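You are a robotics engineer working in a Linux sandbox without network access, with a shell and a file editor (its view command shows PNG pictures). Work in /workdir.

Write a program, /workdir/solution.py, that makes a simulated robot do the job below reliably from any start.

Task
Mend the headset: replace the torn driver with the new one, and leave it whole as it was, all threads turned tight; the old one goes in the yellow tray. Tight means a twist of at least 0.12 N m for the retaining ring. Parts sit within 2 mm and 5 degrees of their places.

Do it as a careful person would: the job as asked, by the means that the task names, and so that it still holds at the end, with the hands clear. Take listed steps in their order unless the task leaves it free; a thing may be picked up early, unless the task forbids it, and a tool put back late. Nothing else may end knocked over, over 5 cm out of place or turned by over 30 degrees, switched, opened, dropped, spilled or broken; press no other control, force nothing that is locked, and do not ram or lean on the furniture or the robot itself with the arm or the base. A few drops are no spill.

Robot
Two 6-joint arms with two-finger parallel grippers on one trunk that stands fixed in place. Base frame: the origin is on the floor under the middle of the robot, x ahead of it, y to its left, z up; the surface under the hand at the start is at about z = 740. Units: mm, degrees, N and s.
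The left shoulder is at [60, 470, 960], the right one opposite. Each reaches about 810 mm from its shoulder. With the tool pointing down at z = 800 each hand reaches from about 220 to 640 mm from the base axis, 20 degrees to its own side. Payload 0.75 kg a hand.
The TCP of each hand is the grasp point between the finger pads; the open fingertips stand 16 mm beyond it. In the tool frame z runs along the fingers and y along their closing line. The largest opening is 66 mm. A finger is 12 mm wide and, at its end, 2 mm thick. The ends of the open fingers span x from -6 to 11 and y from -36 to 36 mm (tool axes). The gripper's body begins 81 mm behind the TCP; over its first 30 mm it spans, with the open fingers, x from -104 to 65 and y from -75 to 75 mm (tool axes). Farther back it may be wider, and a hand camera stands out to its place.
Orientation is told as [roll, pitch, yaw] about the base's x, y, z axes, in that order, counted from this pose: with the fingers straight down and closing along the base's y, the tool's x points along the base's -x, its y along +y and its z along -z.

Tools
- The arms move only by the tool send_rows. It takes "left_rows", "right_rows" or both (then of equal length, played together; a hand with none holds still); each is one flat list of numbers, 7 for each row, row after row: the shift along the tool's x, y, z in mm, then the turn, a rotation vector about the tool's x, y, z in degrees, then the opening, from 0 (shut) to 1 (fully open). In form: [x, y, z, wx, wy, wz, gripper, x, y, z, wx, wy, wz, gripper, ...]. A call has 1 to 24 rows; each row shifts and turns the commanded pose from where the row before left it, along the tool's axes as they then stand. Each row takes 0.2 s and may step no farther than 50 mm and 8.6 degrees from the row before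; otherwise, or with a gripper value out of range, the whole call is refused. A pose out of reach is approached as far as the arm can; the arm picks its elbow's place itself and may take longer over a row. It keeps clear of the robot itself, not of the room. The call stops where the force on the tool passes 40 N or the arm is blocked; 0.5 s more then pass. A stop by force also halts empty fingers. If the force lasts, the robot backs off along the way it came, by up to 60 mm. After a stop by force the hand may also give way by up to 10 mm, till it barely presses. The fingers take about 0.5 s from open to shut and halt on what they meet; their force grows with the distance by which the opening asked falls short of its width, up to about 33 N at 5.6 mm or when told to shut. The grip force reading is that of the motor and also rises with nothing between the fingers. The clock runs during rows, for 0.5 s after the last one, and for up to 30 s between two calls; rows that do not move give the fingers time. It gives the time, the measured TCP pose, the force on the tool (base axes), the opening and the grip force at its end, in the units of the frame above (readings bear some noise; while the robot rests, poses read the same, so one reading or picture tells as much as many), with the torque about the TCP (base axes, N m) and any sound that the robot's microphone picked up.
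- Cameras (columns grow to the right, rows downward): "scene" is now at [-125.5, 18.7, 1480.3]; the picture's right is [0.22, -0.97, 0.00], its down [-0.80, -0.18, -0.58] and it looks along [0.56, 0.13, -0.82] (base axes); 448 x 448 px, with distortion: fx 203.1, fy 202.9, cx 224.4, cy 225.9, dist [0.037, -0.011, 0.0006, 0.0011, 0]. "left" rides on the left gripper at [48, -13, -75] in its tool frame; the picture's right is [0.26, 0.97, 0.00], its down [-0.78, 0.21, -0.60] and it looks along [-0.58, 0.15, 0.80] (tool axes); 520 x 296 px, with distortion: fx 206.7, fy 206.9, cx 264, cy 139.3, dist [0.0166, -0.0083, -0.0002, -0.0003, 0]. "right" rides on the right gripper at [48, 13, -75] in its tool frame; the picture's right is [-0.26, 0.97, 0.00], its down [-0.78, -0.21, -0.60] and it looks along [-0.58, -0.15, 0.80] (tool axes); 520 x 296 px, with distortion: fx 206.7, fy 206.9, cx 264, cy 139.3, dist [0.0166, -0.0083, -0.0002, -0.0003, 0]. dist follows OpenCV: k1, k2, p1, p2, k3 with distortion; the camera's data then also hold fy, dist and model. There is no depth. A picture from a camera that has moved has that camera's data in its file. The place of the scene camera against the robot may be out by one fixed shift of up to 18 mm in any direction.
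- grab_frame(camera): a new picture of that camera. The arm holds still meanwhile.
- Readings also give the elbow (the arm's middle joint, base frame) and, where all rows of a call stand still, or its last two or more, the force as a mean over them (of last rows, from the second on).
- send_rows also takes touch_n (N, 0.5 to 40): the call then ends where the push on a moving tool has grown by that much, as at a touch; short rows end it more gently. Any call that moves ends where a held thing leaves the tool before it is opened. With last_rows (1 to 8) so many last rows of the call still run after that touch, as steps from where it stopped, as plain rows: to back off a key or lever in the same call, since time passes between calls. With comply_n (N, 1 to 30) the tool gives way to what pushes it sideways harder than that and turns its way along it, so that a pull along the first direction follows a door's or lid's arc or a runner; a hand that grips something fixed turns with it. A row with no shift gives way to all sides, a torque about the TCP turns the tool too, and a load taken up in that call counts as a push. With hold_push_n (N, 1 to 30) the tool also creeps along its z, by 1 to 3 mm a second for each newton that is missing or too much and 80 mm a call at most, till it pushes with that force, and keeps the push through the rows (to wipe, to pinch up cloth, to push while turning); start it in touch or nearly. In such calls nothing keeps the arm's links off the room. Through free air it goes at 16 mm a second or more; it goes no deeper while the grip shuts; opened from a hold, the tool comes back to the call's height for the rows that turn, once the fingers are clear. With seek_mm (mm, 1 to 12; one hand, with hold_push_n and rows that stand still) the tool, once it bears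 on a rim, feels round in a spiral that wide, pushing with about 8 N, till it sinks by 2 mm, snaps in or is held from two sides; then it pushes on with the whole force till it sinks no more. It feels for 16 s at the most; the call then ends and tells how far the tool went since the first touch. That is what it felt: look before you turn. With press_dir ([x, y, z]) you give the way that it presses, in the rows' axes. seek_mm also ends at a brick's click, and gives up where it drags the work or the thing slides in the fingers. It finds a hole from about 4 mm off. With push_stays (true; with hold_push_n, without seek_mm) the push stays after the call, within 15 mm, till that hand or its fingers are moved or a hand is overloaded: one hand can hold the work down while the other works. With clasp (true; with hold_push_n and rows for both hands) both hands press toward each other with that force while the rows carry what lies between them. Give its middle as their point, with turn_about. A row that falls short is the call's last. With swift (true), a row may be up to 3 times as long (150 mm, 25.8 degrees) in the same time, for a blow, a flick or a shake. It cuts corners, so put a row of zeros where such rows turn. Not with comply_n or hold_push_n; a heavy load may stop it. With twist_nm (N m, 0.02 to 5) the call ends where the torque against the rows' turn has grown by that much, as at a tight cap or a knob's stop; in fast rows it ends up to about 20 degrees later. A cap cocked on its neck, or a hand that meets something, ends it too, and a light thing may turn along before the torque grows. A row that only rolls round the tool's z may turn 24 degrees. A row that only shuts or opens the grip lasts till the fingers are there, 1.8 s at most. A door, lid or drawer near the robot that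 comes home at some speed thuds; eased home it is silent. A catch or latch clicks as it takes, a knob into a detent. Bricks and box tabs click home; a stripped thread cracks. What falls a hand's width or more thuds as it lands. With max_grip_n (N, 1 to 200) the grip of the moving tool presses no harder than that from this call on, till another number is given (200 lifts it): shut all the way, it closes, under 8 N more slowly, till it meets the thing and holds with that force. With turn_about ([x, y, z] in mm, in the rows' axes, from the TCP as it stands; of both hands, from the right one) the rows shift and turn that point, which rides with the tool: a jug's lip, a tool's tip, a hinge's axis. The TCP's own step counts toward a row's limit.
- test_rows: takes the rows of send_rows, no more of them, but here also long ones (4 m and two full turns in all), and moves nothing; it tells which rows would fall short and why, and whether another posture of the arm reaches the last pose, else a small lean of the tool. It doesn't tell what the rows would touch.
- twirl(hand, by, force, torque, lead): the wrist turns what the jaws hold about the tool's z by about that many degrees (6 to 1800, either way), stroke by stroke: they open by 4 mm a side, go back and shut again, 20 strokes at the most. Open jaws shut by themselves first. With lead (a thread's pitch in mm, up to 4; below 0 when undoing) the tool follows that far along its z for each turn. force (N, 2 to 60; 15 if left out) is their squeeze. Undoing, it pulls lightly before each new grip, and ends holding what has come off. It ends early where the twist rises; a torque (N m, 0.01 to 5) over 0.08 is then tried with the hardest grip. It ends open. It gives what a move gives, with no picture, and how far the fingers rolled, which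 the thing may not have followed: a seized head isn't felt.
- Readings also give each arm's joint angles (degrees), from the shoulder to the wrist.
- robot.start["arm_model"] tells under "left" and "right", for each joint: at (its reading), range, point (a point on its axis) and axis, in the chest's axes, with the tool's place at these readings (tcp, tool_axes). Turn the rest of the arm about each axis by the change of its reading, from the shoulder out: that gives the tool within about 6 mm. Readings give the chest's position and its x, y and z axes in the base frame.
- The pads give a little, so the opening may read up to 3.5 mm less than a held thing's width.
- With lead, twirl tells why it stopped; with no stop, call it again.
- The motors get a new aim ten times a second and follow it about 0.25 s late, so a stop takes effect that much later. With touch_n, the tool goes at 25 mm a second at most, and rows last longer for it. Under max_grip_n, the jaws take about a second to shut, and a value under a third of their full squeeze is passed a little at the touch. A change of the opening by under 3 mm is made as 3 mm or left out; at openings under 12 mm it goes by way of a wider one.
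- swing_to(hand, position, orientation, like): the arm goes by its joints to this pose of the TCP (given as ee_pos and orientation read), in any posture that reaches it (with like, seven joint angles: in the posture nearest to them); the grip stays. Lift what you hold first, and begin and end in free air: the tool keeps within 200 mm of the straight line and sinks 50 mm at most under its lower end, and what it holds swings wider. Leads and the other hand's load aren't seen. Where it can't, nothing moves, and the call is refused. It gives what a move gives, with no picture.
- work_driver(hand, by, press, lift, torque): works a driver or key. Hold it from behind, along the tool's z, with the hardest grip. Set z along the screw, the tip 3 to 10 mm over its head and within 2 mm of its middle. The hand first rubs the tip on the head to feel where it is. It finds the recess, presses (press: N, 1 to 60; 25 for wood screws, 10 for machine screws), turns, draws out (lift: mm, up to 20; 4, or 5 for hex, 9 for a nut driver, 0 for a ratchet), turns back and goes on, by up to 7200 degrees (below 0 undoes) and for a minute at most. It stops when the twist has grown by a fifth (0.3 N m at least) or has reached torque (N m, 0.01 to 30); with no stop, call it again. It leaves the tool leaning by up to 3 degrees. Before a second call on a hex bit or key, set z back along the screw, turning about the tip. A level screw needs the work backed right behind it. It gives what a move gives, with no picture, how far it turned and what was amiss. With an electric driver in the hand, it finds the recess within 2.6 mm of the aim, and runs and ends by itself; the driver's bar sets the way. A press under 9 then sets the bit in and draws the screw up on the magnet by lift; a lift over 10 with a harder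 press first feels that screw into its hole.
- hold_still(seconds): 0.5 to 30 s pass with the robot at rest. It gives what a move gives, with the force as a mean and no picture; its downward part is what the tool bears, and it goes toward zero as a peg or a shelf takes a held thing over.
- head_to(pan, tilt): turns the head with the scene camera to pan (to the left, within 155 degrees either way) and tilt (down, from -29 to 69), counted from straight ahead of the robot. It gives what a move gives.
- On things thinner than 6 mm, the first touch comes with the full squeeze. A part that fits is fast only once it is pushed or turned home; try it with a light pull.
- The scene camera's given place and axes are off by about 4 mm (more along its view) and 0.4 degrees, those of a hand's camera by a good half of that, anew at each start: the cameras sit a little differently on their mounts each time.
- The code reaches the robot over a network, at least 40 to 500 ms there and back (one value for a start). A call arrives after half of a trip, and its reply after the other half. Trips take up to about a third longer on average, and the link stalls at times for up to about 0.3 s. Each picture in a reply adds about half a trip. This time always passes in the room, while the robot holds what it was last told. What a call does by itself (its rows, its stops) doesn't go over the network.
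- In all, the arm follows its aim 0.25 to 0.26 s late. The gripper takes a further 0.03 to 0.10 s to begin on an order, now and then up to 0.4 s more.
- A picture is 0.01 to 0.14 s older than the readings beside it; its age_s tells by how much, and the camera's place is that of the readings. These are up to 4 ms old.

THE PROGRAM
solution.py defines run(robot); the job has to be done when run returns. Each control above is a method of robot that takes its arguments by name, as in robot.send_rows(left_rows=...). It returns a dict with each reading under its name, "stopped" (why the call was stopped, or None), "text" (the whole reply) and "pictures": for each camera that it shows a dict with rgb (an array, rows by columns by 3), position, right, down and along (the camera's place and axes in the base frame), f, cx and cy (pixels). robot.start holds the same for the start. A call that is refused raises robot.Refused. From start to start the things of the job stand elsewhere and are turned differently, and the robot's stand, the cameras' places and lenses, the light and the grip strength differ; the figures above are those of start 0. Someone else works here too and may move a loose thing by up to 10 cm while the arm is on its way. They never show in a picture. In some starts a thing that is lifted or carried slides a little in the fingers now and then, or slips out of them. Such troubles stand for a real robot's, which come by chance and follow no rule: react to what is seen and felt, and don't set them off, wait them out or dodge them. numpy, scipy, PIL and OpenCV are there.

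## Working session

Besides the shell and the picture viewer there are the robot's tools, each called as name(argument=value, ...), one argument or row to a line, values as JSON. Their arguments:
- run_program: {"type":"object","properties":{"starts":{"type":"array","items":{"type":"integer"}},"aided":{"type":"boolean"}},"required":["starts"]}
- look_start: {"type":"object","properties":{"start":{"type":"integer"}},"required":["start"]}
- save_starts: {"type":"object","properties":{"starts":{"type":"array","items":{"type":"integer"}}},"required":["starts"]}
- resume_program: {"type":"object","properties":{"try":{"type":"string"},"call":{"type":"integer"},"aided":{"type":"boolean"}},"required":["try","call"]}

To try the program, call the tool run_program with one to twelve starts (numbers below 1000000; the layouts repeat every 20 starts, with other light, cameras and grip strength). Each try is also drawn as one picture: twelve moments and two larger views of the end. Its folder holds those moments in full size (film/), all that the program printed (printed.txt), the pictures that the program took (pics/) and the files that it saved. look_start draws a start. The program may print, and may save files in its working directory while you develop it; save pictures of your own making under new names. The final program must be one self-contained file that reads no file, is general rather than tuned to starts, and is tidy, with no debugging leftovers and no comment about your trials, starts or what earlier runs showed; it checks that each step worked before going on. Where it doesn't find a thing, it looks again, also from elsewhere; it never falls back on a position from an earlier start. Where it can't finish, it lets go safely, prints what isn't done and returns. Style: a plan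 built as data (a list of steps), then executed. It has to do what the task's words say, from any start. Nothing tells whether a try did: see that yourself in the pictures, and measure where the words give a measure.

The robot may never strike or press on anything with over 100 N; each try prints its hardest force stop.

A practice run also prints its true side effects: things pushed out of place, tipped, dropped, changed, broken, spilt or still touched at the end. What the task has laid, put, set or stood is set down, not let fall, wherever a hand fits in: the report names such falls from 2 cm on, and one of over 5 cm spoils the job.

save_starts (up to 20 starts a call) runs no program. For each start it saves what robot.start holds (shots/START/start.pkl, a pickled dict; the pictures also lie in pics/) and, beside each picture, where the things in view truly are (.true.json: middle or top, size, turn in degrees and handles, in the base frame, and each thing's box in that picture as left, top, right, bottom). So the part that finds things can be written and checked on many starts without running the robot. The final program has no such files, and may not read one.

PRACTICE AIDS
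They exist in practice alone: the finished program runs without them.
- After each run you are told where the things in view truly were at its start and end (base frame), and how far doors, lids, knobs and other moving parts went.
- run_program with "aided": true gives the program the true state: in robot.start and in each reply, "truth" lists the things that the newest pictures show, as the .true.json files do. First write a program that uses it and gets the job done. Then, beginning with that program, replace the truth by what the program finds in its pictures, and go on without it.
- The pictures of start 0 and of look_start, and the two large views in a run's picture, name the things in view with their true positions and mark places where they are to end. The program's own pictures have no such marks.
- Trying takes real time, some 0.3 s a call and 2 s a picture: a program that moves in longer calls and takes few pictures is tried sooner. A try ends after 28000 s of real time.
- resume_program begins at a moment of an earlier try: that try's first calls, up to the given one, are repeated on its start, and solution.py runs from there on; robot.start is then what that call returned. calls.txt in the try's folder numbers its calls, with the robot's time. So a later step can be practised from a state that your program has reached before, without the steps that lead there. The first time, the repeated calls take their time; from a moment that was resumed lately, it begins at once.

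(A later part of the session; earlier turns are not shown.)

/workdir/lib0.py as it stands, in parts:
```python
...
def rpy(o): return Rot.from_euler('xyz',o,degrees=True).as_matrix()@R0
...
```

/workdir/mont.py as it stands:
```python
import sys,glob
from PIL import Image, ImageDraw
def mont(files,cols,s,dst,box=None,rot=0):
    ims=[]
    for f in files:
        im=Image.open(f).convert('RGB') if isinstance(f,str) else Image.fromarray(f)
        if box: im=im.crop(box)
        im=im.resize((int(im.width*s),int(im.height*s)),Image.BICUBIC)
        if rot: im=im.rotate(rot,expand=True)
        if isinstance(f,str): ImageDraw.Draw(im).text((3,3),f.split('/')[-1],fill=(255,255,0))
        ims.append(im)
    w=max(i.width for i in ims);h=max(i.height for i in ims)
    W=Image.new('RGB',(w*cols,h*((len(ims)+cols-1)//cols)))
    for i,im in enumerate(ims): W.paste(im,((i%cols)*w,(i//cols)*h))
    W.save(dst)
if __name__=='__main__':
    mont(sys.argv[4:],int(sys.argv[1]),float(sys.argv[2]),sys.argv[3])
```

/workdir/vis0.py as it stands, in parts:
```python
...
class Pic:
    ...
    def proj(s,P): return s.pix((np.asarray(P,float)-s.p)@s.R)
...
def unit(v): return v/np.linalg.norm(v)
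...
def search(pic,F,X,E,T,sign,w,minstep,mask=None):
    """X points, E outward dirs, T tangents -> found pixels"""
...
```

```bash
cd /workdir; d=$(ls -d runs/* | tail -1); echo $d; grep -v leaflet $d/printed.txt | cut -c1-260 | head -60; python3 mont.py 4 0.9 v/a.png $(ls $d/pics/*.png | sed -n '4,7p;11,20p')
```

```text
runs/006_start3
   settle 0 [  2.1    2.5  -25.2    0.49  -0.75   0.1 ] [ 0.43  0.61  0.26 -1.24 -0.48  1.48] [0. 0. 0. 0. 0. 0.]
   settle 1 [ 0.8   2.5   2.9   0.67 -0.04 -0.2 ] [ 0.46  0.63  0.26  3.82 -0.53 -3.67] [ 0.   -0.08 -0.12  1.3  -0.12 -1.15]
   settle 2 [ 1.1  -1.8   0.9   0.14  0.04 -0.2 ] [ 0.18  0.48 -0.44  6.71 -0.44 -6.62] [ 0.   -0.08 -0.02  3.15 -0.12 -2.92]
   settle 3 [ 1.5  -0.9  -0.6  -0.22  0.01 -0.1 ] [-0.46 -0.71  0.29  0.77 -0.2  -0.84] [-0.03 -0.   -0.12  3.15 -0.12 -2.92]
   settle 4 [-1.    0.6  -1.4  -0.26  0.15  0.3 ] [-0.21 -0.6   0.24 -4.82 -0.41  5.03] [-0.03 -0.   -0.12  0.4  -0.15 -0.28]
   settle 5 [-0.5   0.8   1.2   0.06  0.31 -0.2 ] [-0.21  0.64  0.25  5.37 -0.38 -5.25] [-0.03 -0.08 -0.12  2.1  -0.15 -1.88]
   settle 6 [-0.4   0.7   1.3  -0.17  0.1   0.1 ] [-0.21  0.62  0.19  8.2  -0.27 -8.26] [-0.03 -0.08 -0.12  4.19 -0.15 -3.97]
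   settle 7 [-0.3   1.1   2.   -0.09  0.05  0.1 ] [ -0.19   0.57   0.15  13.24  -0.29 -13.46] [-0.03 -0.08 -0.12  4.19 -0.15 -3.97]
right err [-16.6   3.    0. ]
   settle 0 [-22.05  34.19  -0.74  -0.09   0.05   0.1 ] [ -0.19   0.57   0.15  13.24  -0.29 -13.46] [-0.03 -0.08 -0.12  4.19 -0.15 -3.97]
   settle 1 [-2.45  2.89  0.56 -0.15 -0.84  1.1 ] [ 0.74  0.74 -0.79  1.1  -0.14 -1.67] [ 0.11 -0.09 -0.15  3.15 -0.22 -3.31]
   settle 2 [-0.45 -1.71 -0.94  0.69  1.67 -2.4 ] [ 0.6   0.56 -0.35  2.04 -0.61 -1.88] [ 0.15 -0.09 -0.15  3.15 -0.29 -2.67]
   settle 3 [ 1.05 -2.61 -1.04  0.28  0.3  -0.9 ] [ 0.41  0.54 -0.09  0.7  -0.09  0.14] [ 0.15 -0.09 -0.15  3.15 -0.29 -1.82]
   settle 4 [ 0.15 -1.91 -0.84  0.07 -0.27  0.2 ] [ 0.45  0.54  0.71 -4.12 -0.26  5.01] [ 0.15 -0.09 -0.15  0.65 -0.29  0.43]
   settle 5 [-0.65 -1.51 -0.84 -0.43 -0.33  1.2 ] [ 0.37  0.55  0.87 -1.41 -0.54  1.26] [ 0.15 -0.09 -0.   -0.03 -0.31  0.58]
   settle 6 [-0.55 -1.11 -0.74 -0.14 -0.04  1.  ] [ 0.3   0.58  0.84  3.82  0.19 -3.97] [ 0.15 -0.09 -0.   -0.03 -0.2   0.58]
   settle 7 [ 0.55 -0.51 -0.54  0.17 -0.1   0.7 ] [ 0.27  0.67  0.78  3.12  0.24 -3.3 ] [ 0.15 -0.09 -0.    1.03 -0.12 -0.64]
   settle 0 [ 2.55  5.29 -4.54  1.65 -0.15  0.41] [ 0.25  0.45  0.1   4.58 -0.25 -4.13] [ 0.15 -0.09 -0.    1.03 -0.12 -0.64]
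   settle 1 [ 4.15  1.79  1.56  0.52 -0.3  -0.3 ] [-0.47  0.83 -1.01  2.9  -0.52 -2.35] [ 0.15 -0.06 -0.    1.03 -0.19 -0.64]
   settle 2 [-0.45  0.19  0.26 -0.01 -0.22  0.3 ] [-0.39  0.75 -0.95  4.37 -0.37 -4.14] [ 0.09 -0.08 -0.12  1.03 -0.19 -0.64]
pre r t 18.8 p [337.    8.5 806. ] [ 39.9   0.2 -30.3] cmd-read [ 4.48  3.11 -1.03] F [-2.3 -6.6  3.2] T [-0.06  0.    0.01] gap 0.0 26.4 []
pushed r t 20.6 p [343.4  18.4 794.8] [ 41.6   0.8 -30. ] cmd-read [-1.92 -6.79 10.17] F [-5.1 -9.9 16.4] T [ 0.04 -0.09  0.  ] gap 0.0 26.0 ['right hand out of reach, approached as far as the arm can: row 6 (row 6: joint 6 at its end (1 is at the shoulder); s
       studio headset [411.0, 45.0, 753.0] -98.0 0
       ear pad [354.0, 116.0, 777.0] -98.0 0
       ear pad [336.0, -6.0, 777.0] -98.0 0
   settle 0 [  2.09   2.18 -33.64  -0.17  -0.13   0.03] [-0.02  0.56 -0.4  -0.1   0.09  0.02] [0. 0. 0. 0. 0. 0.]
   settle 1 [ 0.59 -1.27  0.8   0.04 -0.4  -0.05] [-0.12  0.71  0.34 -0.3  -0.22  0.05] [ 0.09 -0.05 -0.09 -0.15 -0.01  0.16]
   settle 2 [ 0.82 -1.36  2.79 -0.04 -0.4  -0.13] [ 0.57  0.49  0.27 -0.57 -0.32  0.73] [ 0.09 -0.05 -0.09 -0.15 -0.05  0.22]
   settle 3 [-0.11  1.18 -0.26  0.38  0.5   0.08] [ 0.39 -0.69  0.19 -0.34  0.1   0.34] [ 0.06  0.03 -0.09 -0.17  0.07  0.22]
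   settle 4 [ 0.96 -0.7  -0.45 -0.12  0.21 -0.03] [-0.35 -0.64  0.16 -0.2  -0.03  0.15] [ 0.06  0.03 -0.09 -0.17 -0.03  0.22]
   settle 5 [ 0.31  0.05 -0.67  0.08  0.41 -0.02] [-0.35 -0.62  0.17 -0.18 -0.26  0.14] [ 0.06  0.03 -0.09 -0.17 -0.04  0.22]
above l t 26.3 p [349.99 141.25 815.67] [-0.08 -0.41  0.02] cmd-read [3.24 1.26 3.96] F [ 3.4 -3.2 -3.6] T [ 0.03  0.06 -0.06] gap 40.0 0.0 []
   settle 0 [  0.31   0.05 -18.67   0.08   0.41  -0.02] [-0.35 -0.62  0.17 -0.18 -0.26  0.14] [ 0.06  0.03 -0.09 -0.17 -0.04  0.22]
   settle 1 [-0.11  1.32 -7.03  0.13  0.26 -0.14] [-0.48  1.56  0.63  0.07 -0.9  -0.51] [ 0.06  0.26 -0.09 -0.13 -0.27  0.22]
   settle 2 [-0.37  1.45 -7.06  0.4   0.05  0.04] [-0.4   2.37  0.64 -0.36 -1.21  0.11] [ 0.03  0.26 -0.09 -0.13 -0.27  0.22]
   settle 3 [-0.6   1.52 -6.92  0.2   0.25  0.26] [-0.52  3.13  0.71 -0.22 -1.54 -0.01] [ 0.03  0.26 -0.09 -0.12 -0.27  0.22]
   settle 4 [-1.    1.59 -6.97  0.15  0.47 -0.43] [-0.57  3.93  0.69 -0.12 -1.68  0.04] [ 0.03  0.26 -0.09 -0.08 -0.69  0.01]
STOP stopped in row 1 (left hand): the force on the tool passed its limit at 40 N (the readings are from after the stop); the commanded pose is now the measured one
   settle 5 [-1.03  1.36 -7.25  0.05  0.37 -0.44] [-0.68  4.72  0.8   0.35 -2.07 -1.08] [ 0.03  0.26 -0.09 -0.08 -0.69  0.01]
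   settle 6 [-1.01  1.48 -7.27  0.15  0.47 -0.43] [-0.7   5.62  0.68  0.35 -2.11 -1.45] [ 0.03  0.26 -0.09 -0.08 -1.12  0.01]
   settle 7 [-1.03  1.46 -7.15  0.04  0.37 -0.34] [-0.69  6.37  0.82  0.35 -2.52 -1.69] [ 0.03  2.1  -0.09 -0.08 -1.12 -0.44]
at l t 32.6 p [351.33 139.84 804.15] [-0.04 -0.37  0.34] cmd-read [ -8.09  15.08 -51.1 ] F [-5.1  5.8 16.2] T [0.39 0.05 0.15] gap 40.3 1.4 ['stops so far: 1, the hardest at 40 N']
shut l t 33.5 p [356.15 143.2  804.08] [-0.2  -0.55  0.33] cmd-read [-12.89  11.68 -51.  ] F [-3.8  5.1 16. ] T [ 0.    0.09 -0.1 ] gap 0.0 22.8 ['stops so far: 1, the hardest at 40 N']
       studio headset [415.0, 38.0, 753.0] -99.0 0
       ear pad [359.0, 110.0, 777.0] -100.0 0
       ear pad [339.0, -12.0, 777.0] -99.0 0
up0 l t 34.8 p [356.17 143.09 804.18] [-0.11 -0.55  0.34] cmd-read [-12.46  11.67 -47.12] F [-1.8  5.6  9.3] T [-0.08  0.01 -0.06] gap 0.0 23.4 ['stops so far: 1, the hardest at 40 N']
 r t 34.8 p [346.4  19.  795.5] [ 41.6   0.4 -30.1] cmd-read [-4.92 -7.39  9.47] F [ 0.3 -1.3  0. ] T [ 0.01 -0.04  0.06] gap 0.0 25.3 ['stops so far: 1, the hardest at 40 N']
       studio headset [415.0, 38.0, 753.0] -99.0 0
       ear pad [359.0, 110.0, 777.0] -100.0 0
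       ear pad [339.0, -12.0, 777.0] -99.0 0
up1 l t 36.1 p [355.12 143.35 804.36] [ 0.09 -0.36  0.34] cmd-read [-10.94  11.36 -43.35] F [-1.   3.1  3.4] T [-0.09 -0.07 -0.05] gap 0.0 23.5 ['stops so far: 1, the hardest at 40 N']
 r t 36.1 p [346.3  19.  795.6] [ 41.6   0.4 -30.1] cmd-read [-4.82 -7.39  9.37] F [-0.6 -1.4  1.2] T [0.   0.02 0.04] gap 0.0 25.6 ['stops so far: 1, the hardest at 40 N']
       studio headset [415.0, 39.0, 753.0] -99.0 0
       ear pad [358.0, 110.0, 777.0] -100.0 0
       ear pad [339.0, -12.0, 777.0] -99.0 0
up2 l t 37.3 p [352.45 143.98 804.41] [0.7  0.13 0.16] cmd-read [ -7.71  10.75 -39.47] F [-1.6  3.2  0.6] T [-0.05 -0.09 -0.04] gap 0.0 23.3 ['stops so far: 1, the hardest at 40 N']
 r t 37.3 p [346.3  19.1 795.6] [ 41.6   0.4 -30.1] cmd-read [-4.82 -7.49  9.37] F [ 0.2 -1.6  0.9] T [ 0.06 -0.01  0.02] gap 0.0 25.3 ['stops so far: 1, the hardest at 40 N']
       studio headset [414.0, 39.0, 753.0] -99.0 0
       ear pad [358.0, 110.0, 777.0] -99.0 0
```

View /workdir/v/a.png

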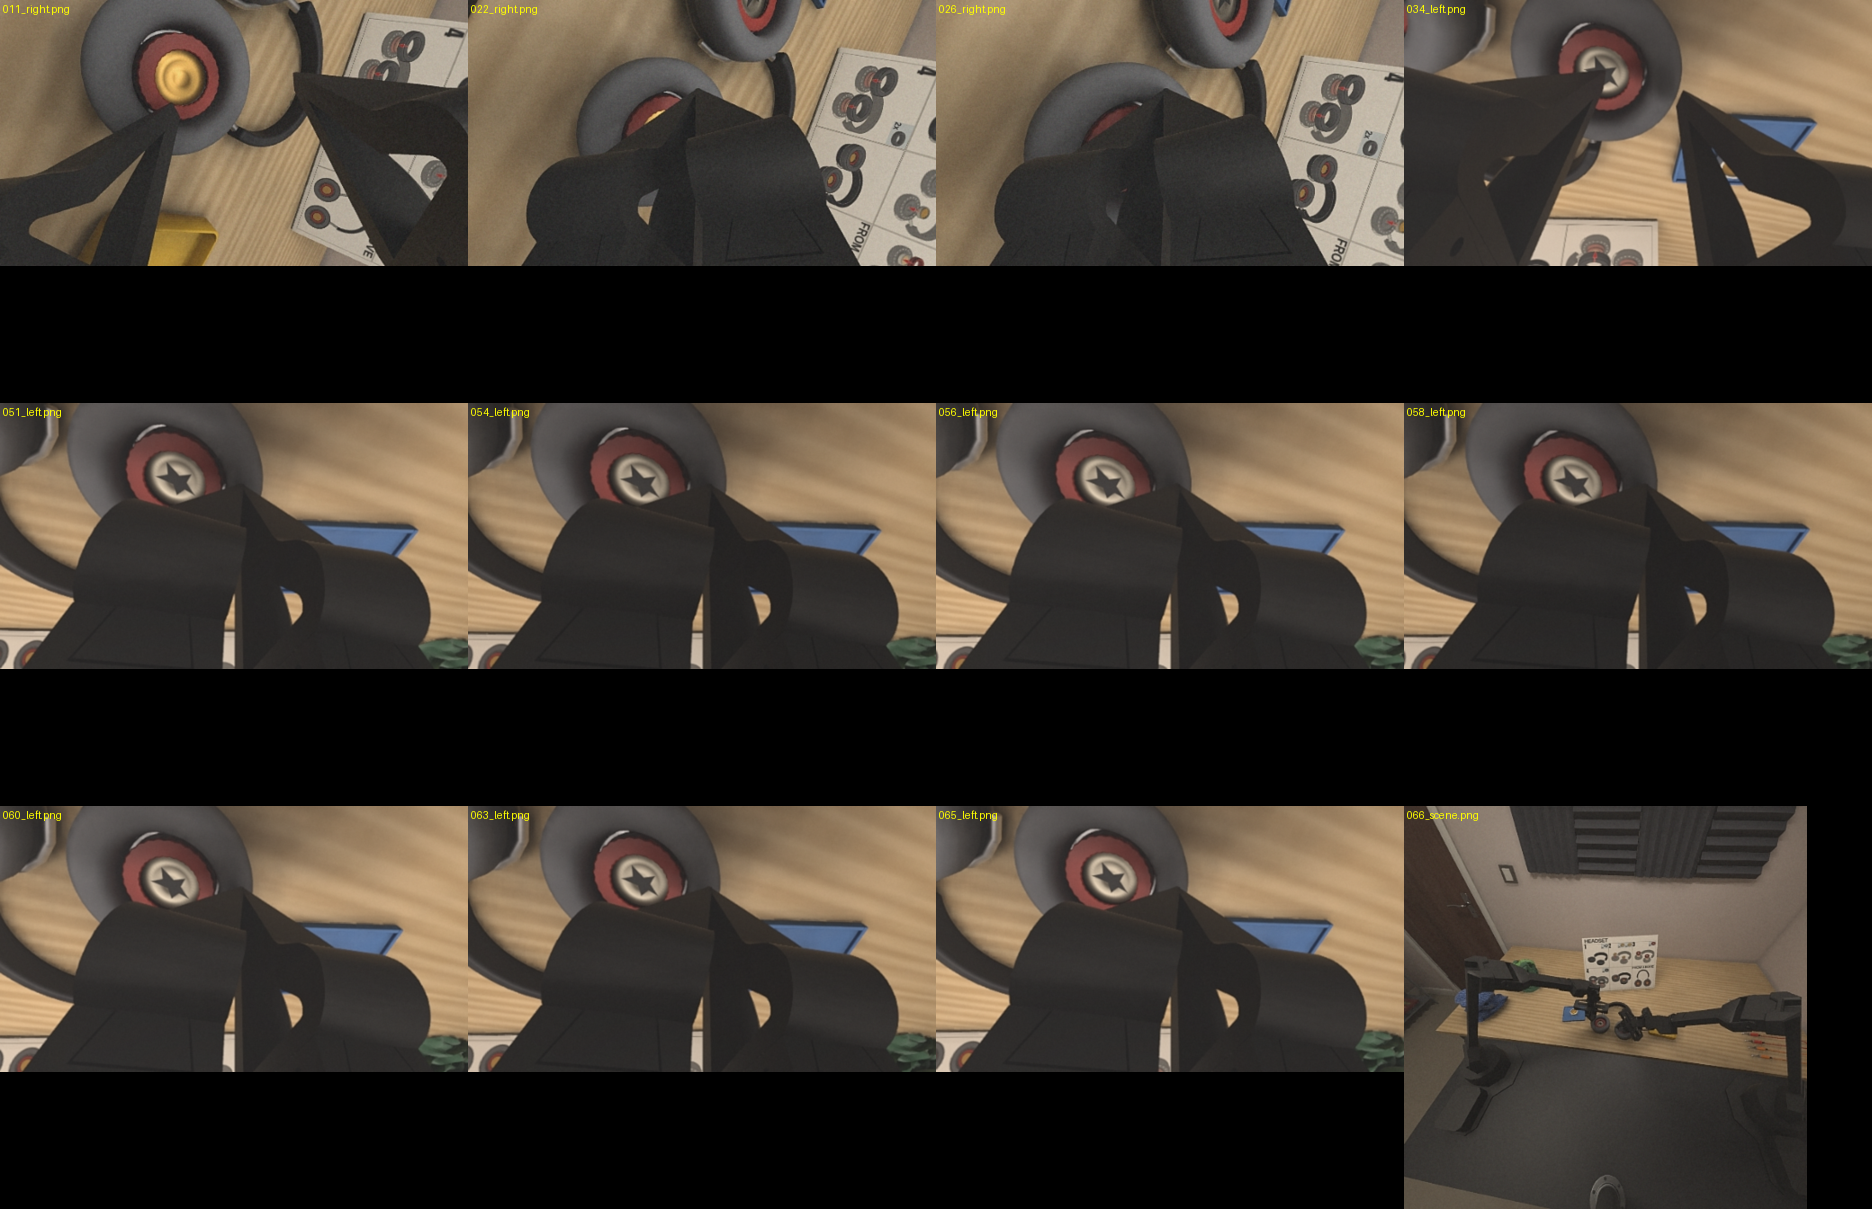

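```bash
cd /workdir; cat > t5.py <<'E'
from vis0 import *
from lib0 import rpy,rv,vr
import pickle,json
from PIL import Image
def toolpic(d,o,h):
    p=Pic(d); R=rpy(o[h+'_orientation']); p.p=R.T@(p.p-np.array(o[h+'_ee_pos'])); p.R=R.T@p.R; return p
def wedge(m,g,s,L=24):
    a0,a1,b0,b1,c0,c1,d0,d1=m
    return np.array([[x,s*y,16-l] for l in(0,L) for x in(a0+a1*l,b0+b1*l) for y in(g/2+d0+d1*l,g/2+c0+c1*l)])
def outline(p,m,g,hull=None):
    X=[];T=[];E=[];H=[]
    for n,s in enumerate((-1,1)):
        W=wedge(m,g,s); h=cv2.convexHull(p.proj(W).astype(np.float32),returnPoints=False)[:,0] if hull is None else hull[n]; H.append(h)
        for i,j in zip(h,np.roll(h,1)):
            if (i>3 and j>3) or (i^j)==1: continue
            u=np.linspace(.25,.75,5)[:,None] if (i<4 and j<4) else np.linspace(.12,.88,14)[:,None]
            x=W[i]+u*(W[j]-W[i]); t=unit(W[j]-W[i]); e=unit(np.cross(t,x[0]-p.p)); e*=np.sign(e@(x[0]-W.mean(0)))
            X.append(x);T.append(np.tile(t,(len(u),1)));E.append(np.tile(e,(len(u),1)))
    return np.vstack(X),np.vstack(E),np.vstack(T),H
if __name__=='__main__':
    items=[]
    s=pickle.load(open('shots/3/start.pkl','rb'))
    for c,(h,fs) in enumerate((('left',(3,5,8,10)),('right',(15,18,20,22)))):
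        for f,g in zip(fs,(66,52.8,39.9,19.9)):
            p=toolpic(s['pictures'][h],s,h); p.rgb=np.array(Image.open(f'runs/005_start3/pics/{f:03d}_{h}.png').convert('RGB'),np.float32); items.append((p,g,6+c,p.p.copy()))
    for st in range(20):
        s=pickle.load(open(f'shots/{st}/start.pkl','rb'))
        for c,h in enumerate(('left','right')):
            p=toolpic(s['pictures'][h],s,h); items.append((p,66,2*st+c,p.p.copy()))
    m=np.array([-1.,-.15,8.5,.2,2,.25,0,0]); t=np.zeros((40,3))
    for w in (9,7,4,2,2):
        obs=[]
        for p,g,c,p0 in items:
            p.p=p0+t[c]; X,E,T,H=outline(p,m,g); obs.append(search(p,p.rgb.mean(2),X,E,T,1,w,8)+(H,))
        def f(x):
            r=[]
            for (p,g,c,p0),(Q,nr,ok,_,H) in zip(items,obs):
                p.p=p0+x[8:].reshape(40,3)[c]; r.append(((p.proj(outline(p,x[:8],g,H)[0])-Q)*nr).sum(1)[ok])
            return np.concatenate(r+[x[8:]*.1,x[8:].reshape(40,3)[:,0].mean(keepdims=True)*10])
        r=least_squares(f,np.r_[m,t.ravel()],loss='cauchy',f_scale=.15*w,max_nfev=6); m=r.x[:8]; t=r.x[8:].reshape(40,3); print(w,m.round(3).tolist(),np.median(abs(r.fun)))
    print('mean',t[::2].mean(0),t[1::2].mean(0),'sd',t.std(0)); print('given',np.mean([i[3] for i in items[8::2]],0),np.std([i[3] for i in items[8::2]],0))
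    for st in (0,3,5): print(st,t[2*st])
    out=[]
    for p,g,c,p0 in items[:8]+items[8:12]:
        p.p=p0+t[c]; im=cv2.resize(p.rgb.astype(np.uint8),None,fx=2,fy=2,interpolation=cv2.INTER_CUBIC)
        for q in p.proj(outline(p,m,g)[0]): cv2.circle(im,tuple(np.round((q+.5)*2-.5).astype(int).tolist()),1,(0,255,0),-1)
        out.append(im[110:350,280:780])
    cv2.imwrite('v/a.png',np.vstack([np.hstack(out[i:i+4]) for i in(0,4,8)])[...,::-1])
E
time python3 t5.py
```

```text
9 [-1.743, -0.429, 8.053, 0.217, 2.17, 0.332, 0.133, 0.101] 0.6398927916953785
7 [-2.394, -0.315, 7.864, 0.18, 2.141, 0.505, 0.031, 0.081] 0.37040230963517273
4 [-2.162, -0.347, 7.908, 0.194, 2.165, 0.455, 0.131, 0.095] 0.22818248050415102
2 [-1.916, -0.352, 7.886, 0.198, 2.234, 0.447, 0.032, 0.096] 0.1233721002529341
2 [-1.916, -0.355, 7.87, 0.201, 2.249, 0.437, 0.039, 0.097] 0.10929255271466488
mean [-0.16  0.33  0.17] [ 0.19  0.55 -0.17] sd [1.56 1.26 1.05]
given [ 47.56 -12.66 -75.38] [0.77 0.56 0.16]
0 [-2.42  0.25 -0.3 ]
3 [-3.45  0.15  2.74]
5 [-1.62  1.09  0.19]
real	0m40.427s
user	0m41.442s
sys	0m0.444s
```

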